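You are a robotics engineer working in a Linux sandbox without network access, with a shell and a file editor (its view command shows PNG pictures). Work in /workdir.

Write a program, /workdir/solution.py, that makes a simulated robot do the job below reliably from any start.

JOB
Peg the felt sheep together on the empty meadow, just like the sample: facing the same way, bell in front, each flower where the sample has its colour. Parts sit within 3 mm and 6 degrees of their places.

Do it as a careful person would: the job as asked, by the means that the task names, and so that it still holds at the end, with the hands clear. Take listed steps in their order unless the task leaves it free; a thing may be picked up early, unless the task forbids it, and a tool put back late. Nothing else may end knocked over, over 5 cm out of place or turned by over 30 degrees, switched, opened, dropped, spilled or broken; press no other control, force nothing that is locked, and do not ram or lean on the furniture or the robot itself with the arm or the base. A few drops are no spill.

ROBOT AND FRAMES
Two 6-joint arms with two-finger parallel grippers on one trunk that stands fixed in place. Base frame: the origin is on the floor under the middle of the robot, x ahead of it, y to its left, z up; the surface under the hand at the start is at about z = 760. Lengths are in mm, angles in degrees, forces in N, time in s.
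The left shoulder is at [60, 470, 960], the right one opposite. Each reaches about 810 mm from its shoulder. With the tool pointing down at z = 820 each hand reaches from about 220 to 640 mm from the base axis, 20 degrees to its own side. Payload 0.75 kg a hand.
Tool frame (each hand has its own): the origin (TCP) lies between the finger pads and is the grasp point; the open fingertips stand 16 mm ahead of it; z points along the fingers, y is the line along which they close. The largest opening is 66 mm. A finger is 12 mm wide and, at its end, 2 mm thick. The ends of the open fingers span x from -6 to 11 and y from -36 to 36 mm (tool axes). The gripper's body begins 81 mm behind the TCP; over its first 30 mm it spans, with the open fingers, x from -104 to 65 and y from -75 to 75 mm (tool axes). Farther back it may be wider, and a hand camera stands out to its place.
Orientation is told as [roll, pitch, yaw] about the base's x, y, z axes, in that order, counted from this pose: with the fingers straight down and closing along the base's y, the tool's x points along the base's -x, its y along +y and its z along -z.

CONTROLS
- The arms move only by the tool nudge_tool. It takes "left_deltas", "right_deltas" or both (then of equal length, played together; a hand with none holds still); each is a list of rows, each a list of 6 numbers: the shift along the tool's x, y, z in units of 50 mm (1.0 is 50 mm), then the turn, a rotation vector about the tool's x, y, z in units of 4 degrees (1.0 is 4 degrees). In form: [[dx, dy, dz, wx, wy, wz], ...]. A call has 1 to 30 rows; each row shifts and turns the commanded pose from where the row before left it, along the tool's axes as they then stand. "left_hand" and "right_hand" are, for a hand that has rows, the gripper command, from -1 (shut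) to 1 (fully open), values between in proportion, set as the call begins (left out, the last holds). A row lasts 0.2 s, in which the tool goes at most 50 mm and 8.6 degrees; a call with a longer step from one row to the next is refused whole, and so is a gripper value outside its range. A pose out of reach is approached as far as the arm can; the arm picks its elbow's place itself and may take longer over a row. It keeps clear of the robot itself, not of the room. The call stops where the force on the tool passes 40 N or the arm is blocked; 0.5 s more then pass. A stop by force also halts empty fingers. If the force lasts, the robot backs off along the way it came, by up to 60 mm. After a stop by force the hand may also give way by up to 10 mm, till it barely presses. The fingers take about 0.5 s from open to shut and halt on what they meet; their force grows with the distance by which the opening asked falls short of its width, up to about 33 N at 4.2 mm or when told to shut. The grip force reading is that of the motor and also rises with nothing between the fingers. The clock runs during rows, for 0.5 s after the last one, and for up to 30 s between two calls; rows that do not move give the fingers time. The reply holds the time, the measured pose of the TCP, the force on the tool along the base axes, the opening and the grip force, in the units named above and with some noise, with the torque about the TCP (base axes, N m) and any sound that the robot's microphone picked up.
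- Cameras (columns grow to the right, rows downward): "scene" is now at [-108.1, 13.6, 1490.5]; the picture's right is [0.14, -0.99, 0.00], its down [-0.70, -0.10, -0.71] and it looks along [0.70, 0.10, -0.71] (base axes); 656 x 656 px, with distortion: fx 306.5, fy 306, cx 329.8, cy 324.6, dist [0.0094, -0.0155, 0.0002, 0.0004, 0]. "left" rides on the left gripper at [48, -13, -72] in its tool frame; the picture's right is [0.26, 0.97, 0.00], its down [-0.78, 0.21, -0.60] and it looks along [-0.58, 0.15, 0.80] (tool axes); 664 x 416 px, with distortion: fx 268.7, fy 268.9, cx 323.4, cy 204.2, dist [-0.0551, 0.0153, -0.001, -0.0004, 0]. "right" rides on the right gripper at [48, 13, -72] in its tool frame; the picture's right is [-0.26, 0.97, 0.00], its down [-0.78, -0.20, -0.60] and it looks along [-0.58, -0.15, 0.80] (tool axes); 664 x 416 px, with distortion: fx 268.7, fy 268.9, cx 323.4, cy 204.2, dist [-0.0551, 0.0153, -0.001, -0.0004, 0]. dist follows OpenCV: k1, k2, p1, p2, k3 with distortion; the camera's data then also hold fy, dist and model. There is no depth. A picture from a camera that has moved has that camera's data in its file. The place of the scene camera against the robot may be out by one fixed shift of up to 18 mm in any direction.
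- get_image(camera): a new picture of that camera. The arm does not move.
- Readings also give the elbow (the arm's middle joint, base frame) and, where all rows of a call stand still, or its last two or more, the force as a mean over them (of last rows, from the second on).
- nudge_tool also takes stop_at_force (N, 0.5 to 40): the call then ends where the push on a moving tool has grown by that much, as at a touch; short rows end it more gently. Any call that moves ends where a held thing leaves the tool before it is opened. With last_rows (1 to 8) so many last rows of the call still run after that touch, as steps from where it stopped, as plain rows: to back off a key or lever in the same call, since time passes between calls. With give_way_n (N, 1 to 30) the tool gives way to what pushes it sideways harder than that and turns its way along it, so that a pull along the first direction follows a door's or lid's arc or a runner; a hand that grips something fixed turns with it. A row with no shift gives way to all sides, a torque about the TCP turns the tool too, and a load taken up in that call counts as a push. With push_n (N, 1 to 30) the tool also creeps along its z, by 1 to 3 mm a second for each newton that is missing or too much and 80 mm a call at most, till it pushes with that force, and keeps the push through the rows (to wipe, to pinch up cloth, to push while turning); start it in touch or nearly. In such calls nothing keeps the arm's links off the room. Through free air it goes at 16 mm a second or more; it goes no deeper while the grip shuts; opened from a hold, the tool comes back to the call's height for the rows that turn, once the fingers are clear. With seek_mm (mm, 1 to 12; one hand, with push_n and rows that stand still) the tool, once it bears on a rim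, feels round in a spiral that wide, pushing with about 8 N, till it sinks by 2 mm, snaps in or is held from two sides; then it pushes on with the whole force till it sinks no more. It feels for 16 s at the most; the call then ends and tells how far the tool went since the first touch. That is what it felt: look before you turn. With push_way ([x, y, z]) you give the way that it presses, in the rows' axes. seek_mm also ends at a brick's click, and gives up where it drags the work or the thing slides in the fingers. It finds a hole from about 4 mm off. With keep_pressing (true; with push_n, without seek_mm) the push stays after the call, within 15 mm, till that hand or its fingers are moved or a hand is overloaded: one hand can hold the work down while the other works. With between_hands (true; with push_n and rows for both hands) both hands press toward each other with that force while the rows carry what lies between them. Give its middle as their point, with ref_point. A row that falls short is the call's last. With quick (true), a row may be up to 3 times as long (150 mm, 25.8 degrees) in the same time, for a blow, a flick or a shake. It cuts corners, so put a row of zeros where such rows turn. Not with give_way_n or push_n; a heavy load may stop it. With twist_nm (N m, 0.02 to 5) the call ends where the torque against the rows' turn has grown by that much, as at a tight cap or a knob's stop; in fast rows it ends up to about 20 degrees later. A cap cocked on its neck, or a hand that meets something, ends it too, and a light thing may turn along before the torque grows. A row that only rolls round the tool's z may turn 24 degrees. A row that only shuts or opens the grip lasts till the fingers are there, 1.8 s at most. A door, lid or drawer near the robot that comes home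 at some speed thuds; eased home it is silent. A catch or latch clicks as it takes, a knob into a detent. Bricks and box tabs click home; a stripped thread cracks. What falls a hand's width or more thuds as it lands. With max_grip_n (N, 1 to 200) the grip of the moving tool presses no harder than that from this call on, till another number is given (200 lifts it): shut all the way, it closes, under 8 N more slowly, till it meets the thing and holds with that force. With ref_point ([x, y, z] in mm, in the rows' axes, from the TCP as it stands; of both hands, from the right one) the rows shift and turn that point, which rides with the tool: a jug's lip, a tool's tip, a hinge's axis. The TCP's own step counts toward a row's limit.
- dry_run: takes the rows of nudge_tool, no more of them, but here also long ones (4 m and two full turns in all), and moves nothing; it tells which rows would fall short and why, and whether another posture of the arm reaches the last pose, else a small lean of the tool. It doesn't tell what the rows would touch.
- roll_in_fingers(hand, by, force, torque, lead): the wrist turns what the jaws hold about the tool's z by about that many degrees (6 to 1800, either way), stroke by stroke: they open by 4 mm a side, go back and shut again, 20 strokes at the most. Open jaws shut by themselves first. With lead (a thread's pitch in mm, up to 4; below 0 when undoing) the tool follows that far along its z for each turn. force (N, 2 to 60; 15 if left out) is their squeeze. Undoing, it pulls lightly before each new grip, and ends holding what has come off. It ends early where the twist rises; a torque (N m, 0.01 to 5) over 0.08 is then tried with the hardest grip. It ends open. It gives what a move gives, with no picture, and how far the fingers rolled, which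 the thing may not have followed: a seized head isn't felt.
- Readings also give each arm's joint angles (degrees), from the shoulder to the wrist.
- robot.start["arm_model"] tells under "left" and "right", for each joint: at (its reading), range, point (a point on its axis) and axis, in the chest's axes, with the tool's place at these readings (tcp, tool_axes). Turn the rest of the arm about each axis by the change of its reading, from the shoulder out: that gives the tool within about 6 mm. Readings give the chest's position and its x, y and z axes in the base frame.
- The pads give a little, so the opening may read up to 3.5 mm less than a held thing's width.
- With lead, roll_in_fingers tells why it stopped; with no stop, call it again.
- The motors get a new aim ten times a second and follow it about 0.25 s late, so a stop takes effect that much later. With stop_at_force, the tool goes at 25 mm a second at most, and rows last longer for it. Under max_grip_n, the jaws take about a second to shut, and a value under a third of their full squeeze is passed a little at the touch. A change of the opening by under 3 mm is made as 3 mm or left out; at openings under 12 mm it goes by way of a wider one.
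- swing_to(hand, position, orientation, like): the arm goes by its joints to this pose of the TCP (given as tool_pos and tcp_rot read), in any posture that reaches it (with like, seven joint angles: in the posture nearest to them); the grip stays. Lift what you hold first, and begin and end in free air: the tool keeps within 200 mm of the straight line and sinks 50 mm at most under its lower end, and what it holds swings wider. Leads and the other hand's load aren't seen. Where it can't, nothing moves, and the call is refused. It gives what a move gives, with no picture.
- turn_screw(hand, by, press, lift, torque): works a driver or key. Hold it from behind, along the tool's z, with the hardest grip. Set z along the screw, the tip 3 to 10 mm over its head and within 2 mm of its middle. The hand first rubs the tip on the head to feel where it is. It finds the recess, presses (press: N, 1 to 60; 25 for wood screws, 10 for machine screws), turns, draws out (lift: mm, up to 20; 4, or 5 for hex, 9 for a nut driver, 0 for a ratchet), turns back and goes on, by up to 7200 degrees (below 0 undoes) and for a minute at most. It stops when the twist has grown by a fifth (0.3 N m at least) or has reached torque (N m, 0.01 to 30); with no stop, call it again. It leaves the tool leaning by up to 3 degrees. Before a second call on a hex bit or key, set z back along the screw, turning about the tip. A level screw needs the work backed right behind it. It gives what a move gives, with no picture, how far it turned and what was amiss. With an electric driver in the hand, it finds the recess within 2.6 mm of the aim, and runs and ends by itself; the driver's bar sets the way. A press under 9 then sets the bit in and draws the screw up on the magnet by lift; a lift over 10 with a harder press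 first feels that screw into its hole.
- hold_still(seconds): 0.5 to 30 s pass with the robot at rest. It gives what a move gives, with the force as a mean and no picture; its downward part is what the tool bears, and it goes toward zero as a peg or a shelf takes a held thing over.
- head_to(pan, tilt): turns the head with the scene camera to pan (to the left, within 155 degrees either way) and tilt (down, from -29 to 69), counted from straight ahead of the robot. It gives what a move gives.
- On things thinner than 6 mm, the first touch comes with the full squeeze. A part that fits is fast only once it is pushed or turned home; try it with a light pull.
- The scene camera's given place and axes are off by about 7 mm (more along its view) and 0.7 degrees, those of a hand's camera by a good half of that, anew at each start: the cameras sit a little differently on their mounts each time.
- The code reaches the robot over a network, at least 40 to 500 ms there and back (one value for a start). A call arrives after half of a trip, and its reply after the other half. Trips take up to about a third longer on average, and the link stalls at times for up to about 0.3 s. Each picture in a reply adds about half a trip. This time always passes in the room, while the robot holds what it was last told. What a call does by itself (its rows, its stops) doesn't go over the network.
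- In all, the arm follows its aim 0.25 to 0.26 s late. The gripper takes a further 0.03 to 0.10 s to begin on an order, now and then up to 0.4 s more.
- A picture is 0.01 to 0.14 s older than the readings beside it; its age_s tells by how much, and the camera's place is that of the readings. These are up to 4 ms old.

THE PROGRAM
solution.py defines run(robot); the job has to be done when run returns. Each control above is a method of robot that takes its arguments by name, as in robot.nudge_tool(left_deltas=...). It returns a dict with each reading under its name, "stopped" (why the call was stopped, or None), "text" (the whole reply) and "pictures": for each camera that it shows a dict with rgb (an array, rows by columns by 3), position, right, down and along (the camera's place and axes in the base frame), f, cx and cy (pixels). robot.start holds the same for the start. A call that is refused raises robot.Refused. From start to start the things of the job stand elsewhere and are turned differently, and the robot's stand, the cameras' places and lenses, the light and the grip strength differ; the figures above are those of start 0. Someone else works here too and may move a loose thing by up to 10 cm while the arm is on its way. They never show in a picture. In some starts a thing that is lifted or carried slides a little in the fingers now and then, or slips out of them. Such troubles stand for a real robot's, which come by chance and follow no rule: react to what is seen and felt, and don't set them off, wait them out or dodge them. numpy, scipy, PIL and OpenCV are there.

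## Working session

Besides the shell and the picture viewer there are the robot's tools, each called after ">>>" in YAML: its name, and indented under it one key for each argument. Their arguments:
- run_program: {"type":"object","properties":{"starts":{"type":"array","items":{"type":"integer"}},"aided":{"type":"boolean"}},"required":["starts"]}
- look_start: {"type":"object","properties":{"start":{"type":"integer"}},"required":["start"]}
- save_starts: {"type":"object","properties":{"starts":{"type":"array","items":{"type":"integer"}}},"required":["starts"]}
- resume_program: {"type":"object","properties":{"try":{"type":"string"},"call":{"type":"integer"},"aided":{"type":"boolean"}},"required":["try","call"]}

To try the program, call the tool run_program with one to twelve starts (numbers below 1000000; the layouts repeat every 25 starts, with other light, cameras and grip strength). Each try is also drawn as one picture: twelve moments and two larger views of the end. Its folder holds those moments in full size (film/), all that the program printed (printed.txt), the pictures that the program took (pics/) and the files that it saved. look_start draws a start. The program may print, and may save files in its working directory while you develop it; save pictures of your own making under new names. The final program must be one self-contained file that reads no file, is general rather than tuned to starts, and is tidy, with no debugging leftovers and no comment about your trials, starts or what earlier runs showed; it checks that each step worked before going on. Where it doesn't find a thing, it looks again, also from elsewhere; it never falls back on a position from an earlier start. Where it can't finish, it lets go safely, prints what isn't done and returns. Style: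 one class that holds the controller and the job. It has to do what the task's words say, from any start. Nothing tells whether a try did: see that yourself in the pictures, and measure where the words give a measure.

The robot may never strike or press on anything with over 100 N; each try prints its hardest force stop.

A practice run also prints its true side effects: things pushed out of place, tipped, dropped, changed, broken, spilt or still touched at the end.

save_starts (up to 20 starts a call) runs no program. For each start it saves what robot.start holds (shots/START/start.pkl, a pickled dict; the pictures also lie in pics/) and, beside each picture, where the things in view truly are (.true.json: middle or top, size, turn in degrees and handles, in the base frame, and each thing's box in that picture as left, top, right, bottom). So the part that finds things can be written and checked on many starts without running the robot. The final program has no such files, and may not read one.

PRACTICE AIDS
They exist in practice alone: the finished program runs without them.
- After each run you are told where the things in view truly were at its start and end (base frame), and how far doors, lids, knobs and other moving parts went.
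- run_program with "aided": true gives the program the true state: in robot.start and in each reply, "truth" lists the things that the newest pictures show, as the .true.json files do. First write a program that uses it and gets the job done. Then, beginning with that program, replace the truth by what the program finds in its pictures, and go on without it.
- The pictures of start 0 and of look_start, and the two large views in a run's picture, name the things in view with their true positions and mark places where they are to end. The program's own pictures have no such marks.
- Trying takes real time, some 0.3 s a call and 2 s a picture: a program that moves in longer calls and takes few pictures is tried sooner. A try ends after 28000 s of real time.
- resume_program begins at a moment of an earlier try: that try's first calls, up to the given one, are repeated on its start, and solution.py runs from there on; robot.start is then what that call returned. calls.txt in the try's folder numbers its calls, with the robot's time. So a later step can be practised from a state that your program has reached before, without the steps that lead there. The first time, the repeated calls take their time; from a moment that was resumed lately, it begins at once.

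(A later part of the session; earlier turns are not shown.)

```bash
cd /workdir; cat src/c_vision.py src/e_motion.py
```

```text
# ---------------------------------------------------------------- pictures

def given_camera(picture):
    pose = shift(*picture["position"])
    pose[:3, :3] = Rotation.from_matrix(np.c_[picture["right"], picture["down"], picture["along"]]).as_matrix()
    return pose


def make_view(picture, pose):
    """A picture with its camera's pose, colour-balanced on the table's wood."""
    rgb = cv2.GaussianBlur(picture["rgb"].astype(np.float32), (0, 0), 0.6)
    sample = rgb[::4, ::4].reshape(-1, 3)
    red, green, blue = sample.T + 1
    wood = (red > 70) & (red > 1.05 * green) & (red < 1.45 * green) & (green > 1.05 * blue) & (green < 1.5 * blue)
    if wood.sum() > 200:
        bright = sample[wood][green[wood] >= np.percentile(green[wood], 40)]
        rgb *= WOOD_COLOUR / np.median(bright, 0)
    lens = np.array([[picture["f"], 0, picture["cx"]], [0, picture.get("fy", picture["f"]), picture["cy"]], [0, 0, 1]])
    return Record(rgb=rgb, pose=pose, lens=lens, dist=np.array(picture.get("dist", np.zeros(5)), float),
                  size=np.array(rgb.shape[1::-1]), maps={}, fingers=[])


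def to_pixels(view, local):
    """Pixels of points given in the camera's axes; far outside for what the lens cannot see."""
    x, y = np.moveaxis(local[..., :2] / np.maximum(local[..., 2:], 1.0), -1, 0)
    k1, k2, p1, p2, k3 = view.dist
    r2 = np.minimum(x * x + y * y, 2.5)
    gain = 1 + r2 * (k1 + r2 * (k2 + r2 * k3))
    bent = np.stack([x * gain + 2 * p1 * x * y + p2 * (r2 + 2 * x * x),
                     y * gain + 2 * p2 * x * y + p1 * (r2 + 2 * y * y)], -1)
    return bent * view.lens[[0, 1], [0, 1]] + view.lens[:2, 2]


def project(view, points):
    return to_pixels(view, carry(inv(view.pose), points))


def rays(view, pixels):
    flat = cv2.undistortPointsIter(np.asarray(pixels, float).reshape(-1, 1, 2), view.lens, view.dist,
                                   None, None, (3, 20, 1e-6)).reshape(-1, 2)
    ways = np.c_[flat, np.ones(len(flat))] @ view.pose[:3, :3].T
    return ways / norm(ways)[:, None]


def on_level(view, pixels, height):
    """Where the rays through these pixels meet a level plane."""
    ways, eye = rays(view, pixels), view.pose[:3, 3]
    return eye + ways * ((height - eye[2]) / np.minimum(ways[:, 2], -1e-3))[:, None]


def in_picture(view, pixels, margin=0.0):
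    return np.all((pixels >= margin) & (pixels <= view.size - 1 - margin), -1)


def sample(image, pixels):
    pixels = pixels.astype(np.float32)
    return cv2.remap(image, pixels[..., 0], pixels[..., 1], cv2.INTER_LINEAR, borderMode=cv2.BORDER_REPLICATE)


def ramp(value, zero, one):
    return np.clip((value - zero) / (one - zero), 0, 1)


def likeness(view, stuff):
    """How much each pixel looks like this stuff, from 0 to 1."""
    if stuff not in view.maps:
        if stuff.startswith("not "):
            view.maps[stuff] = 1 - likeness(view, stuff[4:])
        else:
            red, green, blue = cv2.split(view.rgb)
            total = red + green + blue + 20
            view.maps[stuff] = LOOKS[stuff](
                Record(light=(total - 20) / 3, warm=(red - blue) / total, rosy=(red - green) / total,
                       lime=(green - blue) / total)).astype(np.float32)
    return view.maps[stuff]


def dark(light, zero, one):
    return ramp(np.log(light + 5), np.log(zero + 5), np.log(one + 5))


def darker_than_around(light, size):
    around = cv2.morphologyEx(light, cv2.MORPH_CLOSE, np.ones((size, size), np.uint8))
    return (light + 4) / (around + 4)


WOOD_COLOUR = np.array([200.0, 160.0, 130.0], np.float32)
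LOOKS = {
    "finger": lambda c: dark(c.light, 150, 45),
    "black": lambda c: dark(c.light, 170, 35) * ramp(np.hypot(c.rosy - 0.04, c.lime - 0.03), 0.16, 0.05),
    "wool": lambda c: ramp(c.light, 50, 130) * ramp(np.abs(c.warm - 0.02), 0.15, 0.04) * ramp(np.abs(c.rosy - 0.02), 0.11, 0.05),
    "white": lambda c: dark(c.light, 50, 150) * ramp(np.hypot(c.rosy - 0.03, c.lime - 0.03), 0.13, 0.04),
    "grass": lambda c: ramp(c.rosy, 0.0, -0.1) * ramp(c.lime, 0.05, 0.12) * ramp(c.light, 30, 60),
    "red": lambda c: ramp(c.rosy, 0.16, 0.3) * ramp(np.abs(c.lime), 0.13, 0.08),
    "gold": lambda c: ramp(c.lime, 0.1, 0.19) * ramp(c.rosy, -0.02, 0.03),
    "peg": lambda c: ramp(c.lime, 0.05, 0.105) * ramp(c.rosy, 0.02, 0.06) * ramp(c.light, 20, 40),
    "skin": lambda c: ramp(c.rosy - 1.5 * c.lime, 0.02, 0.09) * ramp(c.light, 60, 110) * ramp(c.rosy, 0.26, 0.2) * ramp(c.warm, 0.0, 0.04),
    "pit": lambda c: ramp(darker_than_around(c.light, 25), 0.85, 0.35),
    "stem": lambda c: dark(c.light, 130, 35) * ramp(c.rosy, 0.03, -0.04) * ramp(c.lime, 0.0, 0.06),
    "yellow": lambda c: ramp(c.lime, 0.14, 0.26) * ramp(c.rosy, 0.19, 0.13) * ramp(c.rosy, -0.06, -0.02),
    "orange": lambda c: ramp(c.lime, 0.09, 0.14) * ramp(c.rosy, 0.16, 0.23),
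    "pink": lambda c: ramp(c.lime, 0.01, -0.05) * ramp(c.rosy, 0.1, 0.17),
    "blue": lambda c: ramp(c.warm, -0.04, -0.17) * ramp(c.light, 30, 55),
}


# ---------------------------------------------------------------- fitting shapes to pictures

def hit_depths(eye, ways, pose, piece):
    """How far each ray goes before it enters a convex piece; infinite where it misses."""
    eye, ways = carry(inv(pose), eye), ways @ pose[:3, :3]
    depths = np.full(len(ways), np.inf)
    ahead = ways @ (piece.centre - eye)
    near = np.flatnonzero(np.sum((piece.centre - eye) ** 2) - ahead ** 2 < piece.radius ** 2)
    if len(near):
        slope = ways[near] @ piece.planes[:, :3].T
        cross = -(piece.planes[:, :3] @ eye + piece.planes[:, 3]) / np.where(np.abs(slope) < 1e-9, 1e-9, slope)
        enter = np.where(slope < 0, cross, 0.0).max(1)
        leave = np.where(slope >= 0, cross, np.inf).min(1)
        depths[near] = np.where(enter < leave, enter, np.inf)
    return depths


def hidden(eye, points, scene):
    """Which of these points something in the scene hides from the eye."""
    depth = norm(points - eye)
    ways = (points - eye) / depth[:, None]
    result = np.zeros(len(points), bool)
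    for thing in scene:
        for piece in thing.shape:
            if piece.solid:
                result |= hit_depths(eye, ways, thing.pose, piece) < depth - 1.5
    return result


def outline(view, thing, scene, spacing=2.5):
    """Points on the outlines of a thing's pieces which nothing in the scene hides."""
    eye = view.pose[:3, 3]
    found = []
    for index, piece in enumerate(thing.shape):
        points = carry(thing.pose, piece.points)
        local = carry(inv(view.pose), points)
        if piece.stuff is None or local[:, 2].min() < 15:
            continue
        if piece.facing is not None and angle_between(thing.pose[:3, :3] @ piece.facing, eye - points[0]) > 76:
            continue
        pixels = to_pixels(view, local)
        ring = cv2.convexHull(pixels.astype(np.float32), returnPoints=False)[:, 0]
        side = np.roll(pixels[ring], -1, 0) - pixels[ring]
        ends = np.cumsum(norm(side))
        count = int(np.clip(ends[-1] / spacing, 10, 120))
        at = (np.arange(count) + 0.5) * ends[-1] / count
        k = np.searchsorted(ends, at)
        share = ((ends[k] - at) / norm(side)[k])[:, None]
        normals = side[k, ::-1] * [1, -1] / norm(side)[k, None]
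        width = np.ptp(pixels[ring] @ normals.T, axis=0)
        found.append(np.c_[points[ring[k]] * share + points[np.roll(ring, -1)[k]] * (1 - share),
                           normals, width, np.full(count, index)])
    found = np.concatenate(found + [np.zeros((0, 7))])
    pixels = project(view, found[:, :3])
    keep = in_picture(view, pixels, 4) & (found[:, 2] > thing.floor)
    found, pixels = found[keep], pixels[keep]
    points, normals, owner = found[:, :3], found[:, 3:5], found[:, 6].astype(int)
    stuff = np.array([piece.stuff or "" for piece in thing.shape])[owner]
    keep = np.ones(len(points), bool)
    if len(points):
        ways = rays(view, np.r_[pixels - normals, pixels + 2 * normals])
        depth = np.tile(norm(points - eye), 2)
        behind, beyond = np.full(len(points), np.inf), np.full(len(points), "", object)
        for other in scene:
            for index, piece in enumerate(other.shape):
                if piece.solid:
                    hits = hit_depths(eye, ways, other.pose, piece)
                    if other is thing:
                        hits[np.tile(owner == index, 2)] = np.inf
                        hits[np.tile([p.facing is not None and p.on == index for p in thing.shape], 1)[
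                            np.tile(owner, 2)]] = np.inf
                    keep &= ~np.any((hits < depth - 1.5).reshape(2, -1), 0)
                    closer = hits[len(points):] < behind
                    behind[closer], beyond[closer] = hits[len(points):][closer], piece.like
        keep &= beyond != stuff
    return Record(points=points[keep], pixels=pixels[keep], normals=normals[keep], width=found[keep, 5],
                  owner=owner[keep], stuff=stuff[keep])


def find_edges(view, line, search):
    """For each outline point: how far out the picture's edge lies, and how clear it is.

    Wool takes on the colour of what is round it, so any change of colour may be its edge."""
    steps = np.arange(-search - 4, search + 4.01, 0.5)
    spots = line.pixels[:, None] + steps[None, :, None] * line.normals[:, None]
    alike = np.zeros(spots.shape[:2])
    for stuff in set(line.stuff):
        alike[line.stuff == stuff] = sample(likeness(view, stuff), spots[line.stuff == stuff])
    colours, at = sample(view.rgb, spots), np.arange(8, len(steps) - 8)
    clear, contrast = (sum(values[:, at - k] - values[:, at + k] for k in range(1, 6)) / 5 for values in (alike, colours))
    woolly = line.stuff == "wool"
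    clear[woolly] = np.maximum(clear[woolly], 0.3 * ramp(norm(contrast[woolly]), 15, 80))
    best = np.argmax(clear * (1 - 0.4 * (steps[at] / search) ** 2), 1)
    rows = np.arange(len(best))
    colours = colours[rows[:, None], at[best, None] + np.arange(-5, 6)]
    inner, outer = colours[:, :2].mean(1), colours[:, -2:].mean(1)
    inside = np.einsum("nkc,nc->nk", colours - outer[:, None], inner - outer) / (
        np.sum((inner - outer) ** 2, 1)[:, None] + 1)
    offset = steps[at[best]] + 0.5 * np.clip(inside, -0.1, 1.1).sum(1) - 2.75
    return offset, ramp(clear[rows, best], 0.08, 0.3) * ramp(norm(inner - outer), 8, 25)


def motion_rows(view, line, frame):
    """How far the outline points move outward in the picture per mm and degree of this frame."""
    local = carry(inv(view.pose), line.points)
    pull = np.c_[line.normals, -np.sum(line.normals * local[:, :2], 1) / local[:, 2]]
    pull = pull * (view.lens[0, 0] / local[:, 2:]) @ view.pose[:3, :3].T @ frame[:3, :3]
    return np.c_[pull, np.radians(np.cross(carry(inv(frame), line.points), pull))]


def fit(views, things, others=(), searches=(8, 4, 2.5, 2), rig=None):
    """Move the things, each within its doubt, till their outlines lie on the pictures' edges.

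    A rig moves the views too: it has a doubt for each of its numbers, and gives the views' poses from them.
    Each thing is left with its match (the share of its outline that was found), its count of outline points
    and its spread."""
    doubts = np.concatenate([thing.doubt for thing in things] + ([rig.doubt] if rig else []))
    begin = [thing.pose for thing in things]
    pivots = [thing.pose @ thing.pivot for thing in things]
    state, own = np.zeros(len(doubts)), 6 * len(things)
    if rig:
        nudged = [rig.poses(0.01 * step) for step in np.eye(len(rig.doubt))]
        levers = [np.array([untwist(inv(pose) @ moved[v]) for moved in nudged]).T / 0.01
                  for v, pose in enumerate(rig.poses(state[own:]))]
    for search in searches:
        rows, notes = [np.zeros((0, len(state)))], [np.zeros((0, 5))]
        for v, view in enumerate(views):
            scene = list(things) + list(others) + list(view.fingers)
            for t, thing in enumerate(things):
                line = outline(view, thing, scene)
                if len(line.points):
                    block = np.zeros((len(line.points), len(state)))
                    block[:, 6 * t:6 * t + 6] = motion_rows(view, line, pivots[t] @ twist(state[6 * t:6 * t + 6]))
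                    if rig:
                        block[:, own:] = -motion_rows(view, line, view.pose) @ levers[v]
                    nearness = ramp(norm(line.points - view.pose[:3, 3]), 160, 70)
                    trust = np.array([piece.trust for piece in thing.shape])[line.owner] ** (1 + nearness)
                    rows.append(block)
                    notes.append(np.stack([*find_edges(view, line, search), trust, np.full(len(block), t), line.owner], 1))
        rows = np.concatenate(rows)
        offsets, clear, trust, owners, pieces = np.concatenate(notes).T
        step = np.zeros(len(state))
        for slack in np.geomspace(search, max(search / 4, 0.7), 5):
            weight = clear * trust / (1 + ((offsets - rows @ step) / slack) ** 2 * np.minimum(trust, 1)) ** 2
            normal = rows.T @ (rows * weight[:, None]) + np.diag(doubts ** -2.0)
            step = np.linalg.solve(normal, rows.T @ (weight * offsets) - state / doubts ** 2)
        state += step
        for t, thing in enumerate(things):
            thing.pose = pivots[t] @ twist(state[6 * t:6 * t + 6]) @ inv(pivots[t]) @ begin[t]
        if rig:
            rig.state = state[own:]
            for view, pose in zip(views, rig.poses(rig.state)):
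                view.pose = pose
    found = np.minimum(2 * clear, 1) * (np.abs(offsets - rows @ step) * np.sqrt(np.minimum(trust, 1)) < 1.3)
    spread = np.linalg.inv(normal)
    for t, thing in enumerate(things):
        mine = owners == t
        thing.count = int(mine.sum())
        thing.match = float(found[mine].sum() / max(thing.count, 1))
        thing.found = np.bincount(pieces[mine].astype(int), found[mine], len(thing.shape))
        thing.seen = np.bincount(pieces[mine].astype(int), minlength=len(thing.shape))
        thing.spread = spread[6 * t:6 * t + 6, 6 * t:6 * t + 6]
        thing.moved = state[6 * t:6 * t + 6]


def loose_rig(views, centre, doubt):
    """A rig in which each view but the first may shift, and turn about a centre."""
    begin = [view.pose for view in views]
    return Record(doubt=np.tile(doubt, len(views) - 1), poses=lambda state: begin[:1] + [
        shift(*centre) @ twist(six) @ shift(*-centre) @ pose for six, pose in zip(state.reshape(-1, 6), begin[1:])])


def slide(view, thing, scene, reach):
    """The shift in the picture, up to reach pixels, that best puts a thing's outline on its edges, and its score."""
    line = outline(view, thing, scene)
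    if len(line.points) < 8:
        return np.zeros(2), 0.0
    steps = np.arange(-reach, reach + 0.1, 1.0 if reach < 12 else 1.5)
    shifts = np.stack(np.meshgrid(steps, steps), -1).reshape(-1, 2)
    weight = np.sqrt([thing.shape[index].trust for index in line.owner])
    across = line.normals * np.clip(line.width / 3, 0.8, 1.8)[:, None]
< truncated lines 289-387 >
...(views, thing, scene)
            tries.append(thing)
    return max(tries, key=lambda thing: thing.rating, default=Record(rating=0.0))

# ---------------------------------------------------------------- the robot and its job

GRIP_FRAME = shift(3.1, 0.0, -0.7)
CAMERA_MOUNT = {"left": twist([45.4, -13, -71.5, -31.15, -23.97, 72.42]),
                "right": twist([45.4, 13, -71.5, -25.68, -33.37, 100.78])}
JOINT_SAG = np.array([0.0, -0.8, -0.45, 0.0, 0.0, 0.0])
JOINT_FRICTION = np.array([0.37, 0.8, 0.4, 0.12, 0.12, 0.15])
OFFSET_DOUBT = np.array([2.0, 0.7, 0.7, 2.5, 2.5, 2.5])
LEVEL_DOUBT = (5, 5, 0.01, 0.01, 0.01, 8)
SURVEY_HEIGHT = 940.0
STANCES = [(0, 5, 0, 330, 140), (0, 35, 0, 260, 0), (40, 22, 30, 280, 0), (-40, 22, -30, 280, 0),
           (0, 15, 70, 310, 60), (0, 15, -70, 310, 60)]
CERTAIN, SURE, LIKELY, FAINT = 0.52, 0.43, 0.31, 0.2
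RESTS_ON = {"body": ("leg",), "collar": ("body",), "head": ("collar", "body"), "ear": ("head",)}
MOST_LEAN, HOVER = 66.0, 35.0
OPEN_PLAY, RELEASE_PLAY, REST_SPARE = 11.0, 6.0, 3.0
RUBS = [(2.5, 4.0), (2.5, 4.0), (2.0, 6.0), (3.5, 4.5), (2.5, 7.0), (4.0, 5.5), (1.5, 5.0), (3.0, 6.0)]
SUNK = -2.2
MOST_TRIES = 10
FINE_JOINTS = [1, 3, 4]
TRAVEL_HEIGHTS = (860.0, 900.0, 945.0, 990.0, 1040.0)
DODGES = np.array([[0, 0, 0, 0, 0, 0], [-8, -1, 0, 0, 0, 0], [0, -9, 16, 0, -7, 0], [-16, -7, 10, 0, -3, 0]], float)
CAMERA_TURNS = np.array([pointing(azimuth, lean, spin) for azimuth in range(0, 360, 15)
                         for lean in (2, 15, 28, 40, 52) for spin in (-80, -40, 0, 40, 80, 180)])


class Trouble(Exception):
    """A step did not work."""


class SheepBuilder:
    """The controller of the two arms and the job that they do."""

    def __init__(self, robot):
        self.robot = robot
        self.arms = {hand: arm_geometry(robot.start, hand) for hand in HANDS}
        self.ground, self.rack = Thing(part=None), Thing(part=None)
        self.stages, self.seats, self.loose, self.fixtures, self.table, self.failures = [], [], [], [], [], []
        self.last_spot = np.array([450.0, 0.0, TABLE])
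        self.note(robot.start)
        for hand, arm in self.arms.items():
            arm.offsets, arm.mount, arm.holds = np.zeros(6), CAMERA_MOUNT[hand], None
            arm.sag = JOINT_SAG.copy()
            arm.aim = shift(*forward(arm, arm.joints + arm.sag)[2][:3, 3]) @ pointing(0, 0)

    # ------------------------------------------------------------ the arms

    def note(self, reply):
        for hand, arm in self.arms.items():
            arm.joints = read_joints(arm, reply, hand)
            arm.opening = reply[hand + "_gripper_width"]
            if getattr(arm, "holds", None):
                arm.holds.pose = self.tool_at(hand) @ arm.holds.in_hand

    def tool_at(self, hand, joints=None):
        """Where the point between the fingers truly is at these readings."""
        arm = self.arms[hand]
        return forward(arm, (arm.joints if joints is None else joints) + arm.offsets)[2] @ GRIP_FRAME

    def joints_for(self, hand, poses):
        arm = self.arms[hand]
        return inverse(arm, poses @ inv(GRIP_FRAME)) - arm.offsets

    def strain(self, hand, poses, slack=0.0):
        """Grows as the arm nears a limit, a singular posture or the robot's base; infinite where it cannot go."""
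        joints = self.joints_for(hand, poses)
        low, high = self.arms[hand].range.T
        room = np.minimum(joints - np.maximum(low + 6, [-99, -99, 24, -125, 10, -999]),
                          np.minimum(high - [6, 1.5, 6, 6, 6, 6], [99, 99, 150, 125, 999, 999]) - joints)
        room = np.concatenate([room, base_gap(poses)[..., None]], -1)
        with np.errstate(invalid="ignore"):
            return np.where(np.all(room > -slack * np.array([1, 0.2, 3, 1, 1, 1, 1]), -1),
                            np.sum(ramp(room, np.array([20, 6, 20, 20, 20, 20, 15]), 0) ** 2, -1), np.inf)

    def limbs(self, hand, joints=None):
        """The gripper and the forearm as things."""
        arm = self.arms[hand]
        joints = arm.joints if joints is None else joints
        return [place(gripper(round(arm.opening * 2) / 2), self.tool_at(hand, joints)),
                place(FOREARM, forward(arm, joints + arm.offsets)[1])]

    def obstacles(self):
        """Points on everything that stands on the table."""
        return np.concatenate([np.zeros((0, 3))] + [cloud(thing) for thing in self.things])

    def other_arm(self, hand):
        held = self.arms[OTHER[hand]].holds
        return np.concatenate([cloud(limb) for limb in self.limbs(OTHER[hand]) + [held] * bool(held)])

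    def room(self, hand, joints, points, enough=40.0):
        """How far the arm and what it holds stay from these points, the table and the robot's base."""
        limbs, held = self.limbs(hand, joints), self.arms[hand].holds
        if held:
            limbs.append(place(held.shape, limbs[0].pose @ held.in_hand))
        return min(base_gap(limbs[0].pose) + 20, *(
            min(clearance(limb.shape, limb.pose, points, enough), lowest(limb.shape, limb.pose) - TABLE) for limb in limbs))

    # ------------------------------------------------------------ moving

    def drive(self, hand, aims, pace=30.0):
        """Aim the joints at one set of angles after another."""
        if not np.isfinite(aims).all():
            raise Trouble(f"the {hand} arm cannot reach")
        arm = self.arms[hand]
        poses = [arm.aim]
        for goal in forward(arm, aims)[2]:
            step = difference(goal, poses[-1])
            count = int(max(norm(step[:3]) / pace, norm(step[3:]) / 7.5)) + 1
            poses += [blend(poses[-1], goal, (k + 1) / count) for k in range(count)]
        for first in range(0, len(poses) - 1, 30):
            stretch = poses[first:first + 31]
            rows = [(untwist(inv(a) @ b) / [50, 50, 50, 4, 4, 4]).tolist() for a, b in zip(stretch, stretch[1:])]
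            reply = self.robot.nudge_tool(**{hand + "_deltas": rows})
            self.note(reply)
            arm.aim, stop = stretch[-1], reply["stopped"] or "out of reach" * ("out of reach" in reply["text"])
            if stop:
                arm.sag = JOINT_SAG.copy()
                arm.aim = forward(arm, arm.joints + arm.sag)[2]
            if arm.holds and ("left the tool" in stop or arm.opening < 0.15 * arm.holds.width):
                self.last_spot, part, arm.holds = np.r_[arm.holds.pose[:2, 3], TABLE], arm.holds, None
                raise Trouble(f"the {part.kind} part slipped out of the fingers")
            if stop:
                raise Trouble(f"the {hand} arm was stopped: {stop}")

    def follow(self, hand, path, pace=30.0, free=True):
        """Lead the joints along a path.

        Each joint is aimed beyond its goal by what its sag and friction hold back, and is then left in the middle
        of its friction. In free air, what a joint falls short by corrects its sag."""
        arm = self.arms[hand]
        path = np.vstack([arm.joints, path])
        aims = list(path[1:] + arm.sag + senses(path) * JOINT_FRICTION)
        self.drive(hand, aims + aims[-1:] * 3 + [path[-1] + arm.sag], pace)
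        if free:
            gain = 0.6 if np.ptp(path, axis=0).max() > 3 else np.array([0.8, 0.5, 0.8, 0.3, 0.3, 0.3])
            arm.sag = np.clip(arm.sag + gain * np.clip(path[-1] - arm.joints, -0.8, 0.8), JOINT_SAG - 2, JOINT_SAG + 2)

    def straight(self, hand, goal, pace=6.0, free=True, within=np.inf):
        """Move the tool along a straight line at so many mm a row, again if it does not end within so many mm."""
        if not np.isfinite(self.strain(hand, goal, 4)):
            raise Trouble(f"the {hand} arm cannot reach")
        for _ in range(3):
            start = self.tool_at(hand)
            step = difference(goal, start)
            count = int(max(norm(step[:3]), 3 * norm(step[3:])) / pace) + 1
            poses = np.array([blend(start, goal, (k + 1) / count) for k in range(count)])
            self.follow(hand, self.joints_for(hand, poses), free=free)
            if norm((self.tool_at(hand) - goal)[:3, 3]) < within:
                break

    def fine_path(self, hand, point, targets, joints):
        """Lead a point of the tool through nearby targets by the shoulder and the wrist alone.

        The other joints stay stuck in their friction, so they add no error."""
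        path, steps = [], np.eye(6)[FINE_JOINTS]
        for target in targets:
            for _ in range(2):
                here, *moved = carry(self.tool_at(hand, joints + np.r_[np.zeros((1, 6)), 0.01 * steps]), [point])[:, 0]
                joints = joints + np.linalg.solve((moved - here).T / 0.01, target - here) @ steps
            path.append(joints)
        if np.abs(path - self.arms[hand].joints).max() > 12:
            raise Trouble(f"the {hand} arm cannot make a fine move here")

    def edge(self, hand, point, targets, free=True):
        self.follow(hand, self.fine_path(hand, point, targets, self.arms[hand].joints), free=free)

    def routes(self, hand, goal):
        """Joint paths to a goal: straight if it is near, else over the work, ever higher and wider."""
        arm = self.arms[hand]

        def chain(*stops):
            return np.vstack([np.linspace(a, b, int(np.max(np.abs(b - a) / [2.2, 2, 3, 5, 5, 7])) + 2)[1:]
                              for a, b in zip(stops, stops[1:]) if np.any(a != b)] or [stops[0]])

        if norm((self.tool_at(hand, goal) - self.tool_at(hand))[:3, 3]) < 90:
            yield chain(arm.joints, goal)
        for dodge, height in itertools.product(DODGES, TRAVEL_HEIGHTS):
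            level = np.vstack([arm.joints + dodge, chain(arm.joints + dodge, goal + dodge)])
            reach = self.tool_at(hand, level)[:, :3, 3] - arm.shoulder
            rise = np.arcsin((height - arm.shoulder[2]) / norm(reach)) - np.arcsin(reach[:, 2] / norm(reach))
            high = level - np.outer(np.degrees(np.maximum(rise, 0)), [0, 1, 0, 0, 0, 0])
            yield np.vstack([chain(arm.joints, level[0], high[0])[:-1], high, chain(high[-1], level[-1], goal)])

    def free_route(self, hand, goal, points, give=0.0, margin=22.0):
        """The first route that keeps the margin, or less near its ends where those have less.

        If none does, the one that falls least short of it, by no more than the give."""
        ends, best = [self.arms[hand].joints, goal], None
        rooms = [self.room(hand, end, points, margin) - 3 for end in ends]
        for path in self.routes(hand, goal):
            spots, short = self.tool_at(hand, path)[:, :3, 3], 0.0
            needed = np.min([room + 0.1 * norm(spots - self.tool_at(hand, end)[:3, 3])
                             for room, end in zip(rooms, ends)] + [np.full(len(path), margin)], 0)
            for joints, need in zip(path, needed):
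                short = max(short, need - self.room(hand, joints, points, margin))
                if short > give:
                    break
            else:
                best, give = path, short
                if not short:
                    break
        return best

    def travel(self, hand, pose):
        """Go to a pose through free air; the other arm makes way if it must and its hand is empty."""
        if not np.isfinite(self.strain(hand, pose, 4)):
            raise Trouble(f"the {hand} arm cannot reach")
        goal, other, path = self.joints_for(hand, pose), self.other_arm(hand), None
        if self.room(hand, goal, other) > 20:
            path = self.free_route(hand, goal, np.r_[self.obstacles(), other], 2.0)
        if path is None and not self.arms[OTHER[hand]].holds:
            self.park(OTHER[hand])
            path = self.free_route(hand, goal, self.obstacles(), 10.0)
        if path is None:
            raise Trouble(f"the {hand} arm has no free way")
        self.follow(hand, path, 45.0)

    def park(self, hand):
        side = 1 if hand == "left" else -1
        goal = self.joints_for(hand, shift(330, 350 * side, 1030) @ pointing(-25 * side, 10))
        if np.abs(goal - self.arms[hand].joints).max() > 4:
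            self.follow(hand, self.free_route(hand, goal, np.r_[self.obstacles(), self.other_arm(hand)], np.inf), 45.0)

    def grip(self, hand, opening, **options):
        """Open or shut the fingers with the arm at rest."""
        options[hand + "_hand"] = float(np.clip(2 * opening / FULL_OPEN - 1, -1, 1))
        self.note(self.robot.nudge_tool(**{hand + "_deltas": [[0.0] * 6] * 3}, **options))

    # ------------------------------------------------------------ looking

    def look(self, hand):
        view = make_view(self.robot.get_image(camera=hand)["pictures"][hand], np.eye(4))
        view.hand, view.joints, view.others = hand, self.arms[hand].joints, self.limbs(OTHER[hand])
        view.own = self.limbs(hand)[0].shape[:4]
        return self.aimed(view)

    def aimed(self, view):
        """Give a view its camera's pose and the fingers that block it, as the arm is now known."""
        tool = self.tool_at(view.hand, view.joints)
        view.pose, view.fingers = tool @ self.arms[view.hand].mount, [place(view.own, tool)] + view.others
        return view

    def viewpoint(self, hand, sights, distance, penalty, seen=()):
        """A pose from which the hand's camera has a clear view of these points, if there is one.

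        The penalty rates the direction from the points to the camera; the seen things do not count as in the way."""
        arm, target = self.arms[hand], np.mean(sights, 0)
        poses, costs = [], []
        for angle, farther in itertools.product((14, 32, 48), (1.0, 1.25, 1.55)):
            back = CAMERA_TURNS[:, :3, :3] @ turn("y", -angle)[:3, 2] * -1
            pose = CAMERA_TURNS.copy()
            pose[:, :3, 3] = target + back * distance * farther - pose[:, :3, :3] @ arm.mount[:3, 3]
            effort = np.abs(np.nan_to_num(self.joints_for(hand, pose)) - arm.joints)[:, 3:].sum(1) / 500
            poses.append(pose)
            costs.append(self.strain(hand, pose) + penalty(back) + 1.5 * (farther - 1) + effort)
        poses, costs = np.concatenate(poses), np.concatenate(costs)
        costs[lowest(gripper(FULL_OPEN), poses) < TABLE + 40] = np.inf
        points, other = self.obstacles(), self.other_arm(hand)
        screens = [thing for thing in self.things if thing not in seen] + self.limbs(OTHER[hand])
        best = (None, np.inf)
        for k in np.argsort(costs)[:400]:
            if costs[k] >= best[1]:
                break
            joints, eye = self.joints_for(hand, poses[k]), carry(poses[k], arm.mount[:3, 3])
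            if self.room(hand, joints, other, 30) >= 30 and self.room(hand, joints, points, 20) >= 20:
                cost = costs[k] + 4 * hidden(eye, sights, screens + [place(gripper(FULL_OPEN)[:4], poses[k])]).mean()
                if cost < best[1] and self.free_route(hand, joints, np.r_[points, other]) is not None:
                    best = (poses[k], cost)
        return best[0]
```

```bash
cd /workdir; sed -n 280,389p src/c_vision.py; cat src/f_survey.py
```

```text
def slide(view, thing, scene, reach):
    """The shift in the picture, up to reach pixels, that best puts a thing's outline on its edges, and its score."""
    line = outline(view, thing, scene)
    if len(line.points) < 8:
        return np.zeros(2), 0.0
    steps = np.arange(-reach, reach + 0.1, 1.0 if reach < 12 else 1.5)
    shifts = np.stack(np.meshgrid(steps, steps), -1).reshape(-1, 2)
    weight = np.sqrt([thing.shape[index].trust for index in line.owner])
    across = line.normals * np.clip(line.width / 3, 0.8, 1.8)[:, None]
    score = np.zeros(len(shifts))
    for stuff in set(line.stuff):
        mine = line.stuff == stuff
        inner, outer = (sample(likeness(view, stuff), (line.pixels + way * across)[mine] + shifts[:, None])
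                        for way in (-1, 1))
        score += (inner - outer) @ weight[mine] / (weight.sum() + 10)
    best = np.argmax(score * (1 - 0.25 * (norm(shifts) / reach) ** 2))
    return shifts[best], score[best]


def search(view, thing, poses, reach, scene=()):
    """Try a thing at these poses, each slid level by up to reach mm; the slid poses with their scores."""
    tried = []
    for pose in poses:
        trial = place(thing.shape, pose, floor=thing.floor)
        middle = (pose @ thing.pivot)[:3, 3]
        pixels = reach * view.lens[0, 0] / norm(middle - view.pose[:3, 3])
        step, score = slide(view, trial, [trial, *scene, *view.fingers], np.clip(pixels, 2, 40))
        moved = on_level(view, project(view, [middle]) + step, middle[2])[0] - middle
        tried.append(Record(pose=shift(*moved) @ pose, score=score))
    return tried


def green_patches(view):
    """Rough poses of the green patches that may be a meadow, the most like an empty one first."""
    mask = cv2.morphologyEx((likeness(view, "grass") > 0.4).astype(np.uint8), cv2.MORPH_CLOSE, np.ones((3, 3)))
    count, labels = cv2.connectedComponents(mask)
    patches = []
    for label in range(1, count):
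        pixels = np.argwhere(labels == label)[:, ::-1]
        if len(pixels) > 40:
            spots = on_level(view, pixels, TABLE + MEADOW_TOP)[:, :2]
            squares, axes = np.linalg.eigh(np.cov(spots.T))
            fill = min(len(pixels) / (cv2.contourArea(cv2.convexHull(pixels)) + 1), 1)
            middle = spots.mean(0)
            if 120 < middle[0] < 900 and abs(middle[1]) < 600:
                patches.append(Record(pose=shift(*middle, TABLE) @ turn("z", heading(axes[:, 1])),
                                      misfit=norm(2 * np.sqrt(np.abs(squares)) - [52, 70]) + 60 * (1 - fill)))
    return sorted(patches, key=lambda patch: patch.misfit)


def unblocked(view):
    """A map of the pixels that the robot does not cover."""
    if "unblocked" not in view.maps:
        grid = np.stack(np.meshgrid(np.arange(4, view.size[0], 8), np.arange(4, view.size[1], 8)), -1)
        ways, eye = rays(view, grid), view.pose[:3, 3]
        free = ~hidden(eye, eye + 900 * ways, view.fingers).reshape(grid.shape[:2])
        view.maps["unblocked"] = cv2.resize(cv2.erode(free.astype(np.float32), np.ones((3, 3))), tuple(view.size))
    return view.maps["unblocked"]


def sight(view, points):
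    """How well a view shows these points: the more, the nearer they are; zero where it does not."""
    pixels = project(view, points)
    free = sample(unblocked(view), pixels.reshape(-1, pixels.shape[-2], 2)).reshape(pixels.shape[:-1])
    return free * in_picture(view, pixels, 3) * np.minimum(300 / norm(points - view.pose[:3, 3]), 2) ** 2


def vote(views, stuff, points):
    """How well the views agree that this stuff is at each of these points."""
    votes, weights = 0.0, 0.15
    for view in views:
        weight = sight(view, points)
        votes = votes + weight * np.sqrt(sample(likeness(view, stuff), project(view, points)))
        weights = weights + weight
    return (votes / weights) ** 2


def spots_of(views, stuff, height, radius, step=2.5):
    """Places on a level where the views agree on a blob of this stuff, the clearest first."""
    grid = np.stack(np.broadcast_arrays(np.arange(140, 880, step)[:, None], np.arange(-450, 450, step), height), -1)
    votes = vote(views, stuff, grid)
    blobs = ndimage.gaussian_filter(votes, 0.65 * radius / step) - ndimage.gaussian_filter(votes, 1.8 * radius / step)
    peaks = (blobs == ndimage.maximum_filter(blobs, int(2 * radius / step) | 1)) & (blobs > 0.03)
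    return grid[peaks][np.argsort(-blobs[peaks])]


def best_views(views, point, scene, count=5):
    """The views that show the place round a point best."""
    points = point + np.r_[np.zeros((1, 3)), ring(18, count=4)]
    worth = [np.mean(sight(view, points) * (1 - 0.9 * hidden(view.pose[:3, 3], points, scene))) for view in views]
    return [views[k] for k in np.argsort(worth)[::-1][:count] if worth[k] > 0.12]


def rate(views, thing, scene):
    """How well a fitted thing explains the pictures, from 0 to 1."""
    contrast = [slide(view, thing, [thing, *scene, *view.fingers], 1)[1] for view in views]
    return float(np.sqrt(thing.match * max(np.mean(contrast), 0)))


def recognise(views, shape, poses, scene, floor=-np.inf, doubt=(5, 5, 1.5, 2, 2, 12), reach=8):
    """The shape fitted from the likeliest of these poses, with its rating."""
    tries = []
    if views:
        tried = [search(view, place(shape, None, floor=floor), poses, reach, scene) for view in views[:3]]
        for trials in sorted(zip(*tried), key=lambda trials: -sum(trial.score for trial in trials))[:3]:
            thing = place(shape, max(trials, key=lambda trial: trial.score).pose, doubt, floor)
            fit(views, [thing], scene, (7, 4, 2.5, 2))
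            thing.rating = rate(views, thing, scene)
            tries.append(thing)
    return max(tries, key=lambda thing: thing.rating, default=Record(rating=0.0))

    # ------------------------------------------------------------ taking stock

    def stance(self, hand, target, swing, lean, spin, distance, back):
        """A pose high above the work from which the hand's camera takes in the target and what is round it."""
        arm, side = self.arms[hand], 1 if hand == "left" else -1
        outward = heading(target - arm.shoulder)
        pose = pointing(outward + swing * side, lean, spin * side)
        pose[:3, 3] = target - [back, 0, 0] - pose[:3, :3] @ (turn("y", -22)[:3, 2] * distance + arm.mount[:3, 3])
        pose[2, 3] += max(0, SURVEY_HEIGHT - lowest(gripper(FULL_OPEN), pose))
        poses = np.array([shift(*turn("z", outward)[:3, 0] * -step) @ pose for step in range(0, 400, 10)])
        return poses[np.argmin(np.maximum(self.strain(hand, poses), 0.9))]

    def overview(self, target, stances):
        views = []
        for hand in HANDS:
            self.park(OTHER[hand])
            for stance in stances:
                with contextlib.suppress(Trouble):
                    self.travel(hand, self.stance(hand, target, *stance))
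                    views.append(self.look(hand))
        return views

    def rough_meadows(self):
        """Rough poses of what may be the empty meadow, as the head sees it from one way after another."""
        for pan, tilt in ((0, 45), (25, 50), (-25, 50), (0, 30)):
            for hand in HANDS:
                self.park(hand)
            self.robot.head_to(pan=pan, tilt=tilt)
            picture = self.robot.get_image(camera="scene")["pictures"]["scene"]
            for patch in green_patches(make_view(picture, given_camera(picture)))[:1]:
                yield patch.pose

    def find_mount(self, hand, views):
        """Where the hand's camera sits, from the fingers in its pictures."""
        rig = Record(doubt=np.array([6, 6, 6, 0.4, 0.4, 0.4]), poses=lambda state: len(views) * [
            shift(*state[:3]) @ CAMERA_MOUNT[hand] @ twist(np.r_[0, 0, 0, state[3:]])])
        for view in views:
            view.pose, view.fingers = CAMERA_MOUNT[hand], []
        fit(views, [place(views[0].own, np.eye(4), [1e-3] * 6)], searches=(40, 25, 12, 6, 3, 2), rig=rig)
        self.arms[hand].mount = views[0].pose

    def calibrate(self, views, things, searches, others=()):
        """Fit these things together with the errors of the joint readings."""
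        begin = np.concatenate([self.arms[hand].offsets for hand in HANDS])

        def poses(state):
            for hand, offsets in zip(HANDS, (begin + state).reshape(2, 6)):
                self.arms[hand].offsets = offsets
            return [self.aimed(view).pose for view in views]

        fit(views, things, others, searches, Record(doubt=np.tile(OFFSET_DOUBT, 2), poses=poses))

    def calibrate_on_meadow(self, views, rough):
        """Calibrate cameras and arms; the meadow's rim is fitted first, then its holes either way round."""
        for hand, arm in self.arms.items():
            arm.offsets = np.zeros(6)
            self.find_mount(hand, [view for view in views if view.hand == hand])
        rim = place(MEADOW[:2], rough, (30, 30, 0.01, 0.01, 0.01, 15))
        self.calibrate(views, [rim], (45, 30, 18, 10, 5))
        tries = [place(MEADOW, rim.pose @ turn("z", angle), LEVEL_DOUBT) for angle in (0, 180)]
        for meadow in tries:
            fit(views, [meadow], searches=(5, 3))
        self.ground.part = max(tries, key=lambda thing: thing.match)
        self.calibrate(views, [self.ground.part], (4, 2.5))
        return self.ground.part.match > 0.7

    def read_sample(self, views):
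        """Learn from the sample which colour goes where and which way the sheep faces."""
        spots = [spots_of(views, colour, TABLE + 43, 10)[:3] for colour in COLOURS]
        fits = [(*align(FLOWER_HOLES, [seen[k] for k in order]), [COLOURS[k] for k in order])
                for seen in itertools.product(*spots) for order in itertools.permutations(range(4))]
        pose, errors, colours = min(fits, key=lambda found: found[1].max(), default=(None, np.array([np.inf]), None))
        if errors.max() > 4:
            return False
        ground = Thing(part=place(MEADOW, pose))
        ways = [sum(sheep_seats(ground, colours, facing), []) for facing in (0, 180)]
        heads = np.array([[carry(seat_pose(seat), KINDS["head"].middle) for seat in seats if seat.kind == "head"]
                          for seats in ways])
        facing = int(np.argmax(vote(views, "black", heads)))
        things = [ground.part] + [stand_in(seat) for seat in ways[facing]]
        points = carry(inv(pose), np.concatenate([cloud(thing)[::5] for thing in things]))
        self.fixtures = [place([piece(points[ConvexHull(points).vertices], None, like="sample")], pose)]
        self.stages = sheep_seats(self.ground, colours, 180 * facing)
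        self.seats = sum(self.stages, [])
        return True

    def begin(self):
        """Find the meadow, calibrate the arms on it and read the sample."""
        for rough in self.rough_meadows():
            views = self.overview(carry(rough, [0, 0, MEADOW_TOP]), STANCES)
            if self.calibrate_on_meadow(views, rough):
                break
        else:
            raise Trouble("the empty meadow is not in sight")
        for offset in ((130, -130, 0), (130, 130, 0), None):
            if self.read_sample(views):
                return views
            if offset:
                views += self.overview(self.ground.part.pose[:3, 3] + offset, STANCES[1:4])
        raise Trouble("the sample is not in sight")

    @property
    def built(self):
        return [seat.part for seat in [self.ground] + self.seats if seat.part]

    @property
    def things(self):
        return self.built + self.loose + self.fixtures + [self.rack.part] * bool(self.rack.part)

    def without(self, part):
        return [thing for thing in self.things if thing is not part]

    def scene_round(self, point, *but, reach=190):
        return [thing for thing in self.things if thing not in but and norm(thing.pose[:2, 3] - point[:2]) < reach
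                + 100 * (thing is self.rack.part)]

    def level_at(self, spot):
        """The height of the table, the rack or the meadow at a spot."""
        for support, top in ((self.rack.part, RACK_TOP), (self.ground.part, MEADOW_TOP)):
            if support and clearance(support.shape, support.pose, [[spot[0], spot[1], TABLE + 7]]) < 0:
                return TABLE + top
        return TABLE

    def refind_meadow(self, views):
        old = self.ground.part.pose
        shape = merged(self.built, old)
        found = recognise(best_views(views, carry(old, [0, 0, 20]), []), shape, [old], [], doubt=LEVEL_DOUBT, reach=15)
        if found.rating < SURE:
            for spot in [spot for spot in spots_of(views, "grass", TABLE + MEADOW_TOP, 55)[:3]
                         if norm(spot - self.fixtures[0].pose[:3, 3]) > 90]:
                poses = [shift(*spot[:2], TABLE) @ turn("z", yaw) for yaw in range(0, 360, 15)]
                found = max(found, recognise(best_views(views, spot, []), shape, poses, [], doubt=LEVEL_DOUBT, reach=35),
                            key=lambda thing: thing.rating)
        if found.rating > LIKELY:
            move_with(self.built, found.pose)

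    def check_seats(self, views):
        """See which of the seats that were worked on hold their part; one that sits badly counts as loose.

        A part that was once seen to sit well keeps its seat unless it is clearly seen to have left it.
        Gives the seats whose part cannot be made out."""
        unseen = []
        for seat in sorted(self.seats, key=lambda seat: bool(seat.part)):
            covered = any(other.part and seat.kind in RESTS_ON.get(other.kind, ()) for other in self.seats)
            if seat.tries and seat.base.part and not covered:
                old, seat.part = seat.part, None
                poses = [old.pose] if old else list(seat_pose(seat) @ symmetries(seat.kind)[:4])
                poses += [shift(z=z) @ pose for z in (5, 10) for pose in poses]
                part = self.recognise_part(views, seat.kind, poses, seat_floor(seat), (3, 3, 3, 4, 4, 4), 4)
                if part.rating < (SURE if old else LIKELY):
                    seat.part = old
                    unseen += [seat] * (bool(old) and part.rating < LIKELY)
                elif sits_well(seat, part.pose, 1.6 if old or seat.tries > 3 else 1.2):
                    seat.part = old or part
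                else:
                    self.loose.append(part)
        return unseen

    def recognise_part(self, views, kind, poses, floor=-np.inf, doubt=(5, 5, 1.5, 2, 2, 12), reach=8):
        """A part fitted from the likeliest of these poses; if it seems to rest on a level, it is laid exactly on it."""
        middle = carry(poses[0], KINDS[kind].middle)
        scene = self.scene_round(middle)
        part = recognise(best_views(views, middle, scene), SHAPES[kind], poses, scene, floor, doubt, reach)
        if part.rating:
            middle = carry(part.pose, KINDS[kind].middle)
            gap = lowest(part.shape, part.pose) - self.level_at(middle)
            part.pose = shift(z=-gap * (abs(gap) < 5)) @ part.pose
            part.kind, part.upset = kind, bool(part.pose[2, 2] < 0.7)
            part.rating *= self.unclaimed(middle)
        return part

    def unclaimed(self, point):
        return all(clearance(thing.shape, thing.pose, [point]) > 2 for thing in self.things)

    def wanted(self, kind):
        return (sum(seat.kind == kind and not seat.part for seat in self.seats)
                - sum(part.kind == kind for part in self.loose))

    def find_loose(self, views, kind, fallen, count, enough):
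        """Add up to so many parts of a kind that rest in the usual way, or in any way and on anything."""
        info, found, full = KINDS[kind], [], len(self.loose) + count
        racked = kind in RACKED and not fallen
        tilts, doubt = (info.usual + info.fallen, (5, 5, 4, 12, 12, 12)) if fallen else (info.usual, (5, 5, 1.5, 2, 2, 12))
        heights = np.unique([round(carry(resting(kind, [tilt], np.zeros(2), 0, 360)[0], info.middle)[2] / 8) * 8
                             for tilt in tilts])
        for level, height in itertools.product((TABLE, TABLE + RACK_TOP, TABLE + MEADOW_TOP) if fallen else
                                               (TABLE + RACK_FLOOR * racked,), heights):
            spots = [spot for spot in spots_of(views, info.stuff, level + height, info.radius)
                     if self.unclaimed(spot) and (not fallen or self.level_at(spot) == level)]
            for spot in spots[:count + 3]:
                if len(self.loose) < full:
                    poses = [pose for pose in resting(kind, tilts, spot, level)
                             if abs(carry(pose, info.middle)[2] - spot[2]) < 6]
                    part = self.recognise_part(views, kind, poses, TABLE + RACK_TOP + 2 if racked else -np.inf,
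                                               doubt, info.radius)
                    (self.loose if part.rating > (CERTAIN if fallen else SURE) else found).append(part)
        for part in sorted(found, key=lambda part: -part.rating):
            if len(self.loose) < full and part.rating > enough and self.unclaimed(carry(part.pose, info.middle)):
                self.loose.append(part)
        return len(self.loose) == full

    def find_rack(self):
        """The rack, from the legs and flowers that stand in it."""
        racked = [part for part in self.loose if part.kind in RACKED and np.isfinite(part.floor)]
        holes = [np.array(RACK_WIDE_HOLES if part.kind == "leg" else RACK_FLOWER_HOLES) for part in racked]
        spots = np.array([part.pose[:3, 3] for part in racked])
        best = []
        for i, j in itertools.combinations(range(len(racked)), 2):
            for pair in itertools.product(holes[i], holes[j]):
                local = carry(inv(align(pair, spots[[i, j]])[0]), spots)[:, :2]
                matches = [(hole, spot) for mine, at, spot in zip(holes, local, spots) for hole in mine if norm(hole - at) < 3]
                best = max(best, matches, key=len)
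        if len(best) > 4 or (len(best) > 2 and not self.rack.part):
            self.rack.part = place(RACK, align(*zip(*best))[0])

    def find_sign(self, views):
        for spot in [spot for spot in spots_of(views, "wool", TABLE + 14, 22) if self.unclaimed(spot)][:3]:
            poses = [shift(*spot[:2], TABLE) @ turn("z", yaw) for yaw in range(0, 180, 15)]
            sign = recognise(best_views(views, spot, self.things), SIGN, poses, self.things, reach=30)
            if sign.rating > LIKELY:
                self.fixtures[1:] = [sign]
                return

    def take_stock(self, views):
        """Find where everything is now, looking again from elsewhere while a part is missing."""
        middle = self.ground.part.pose[:3, 3]
        targets = [self.last_spot, middle + [-170, 0, 0], middle + [0, 200, 0], middle + [0, -200, 0]]
        known, self.loose = self.loose, []
        self.refind_meadow(views)
        unseen = self.check_seats(views)
        for old in known:
            part = self.recognise_part(views, old.kind, [old.pose], old.floor, reach=5)
            if part.rating > SURE and self.wanted(old.kind) > 0:
                self.loose.append(part)
        while True:
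            for fallen, kind in itertools.product((False, True), KINDS):
                if self.wanted(kind) > 0:
                    lenient = len(targets) < 4 if fallen else kind in RACKED
                    self.find_loose(views, kind, fallen, self.wanted(kind), LIKELY if lenient else SURE)
                if kind == "leg":
                    self.find_rack()
            if not targets or not any(self.wanted(kind) > 0 for kind in KINDS):
                break
            views = views + self.overview(targets.pop(0), STANCES[1:4])
        for seat in unseen:
            if self.find_loose(views, seat.kind, True, 1, CERTAIN):
                seat.part = None
        if len(self.fixtures) < 2:
            self.find_sign(views)
        self.table += [thing.pose[:2, 3] for thing in self.things]
```

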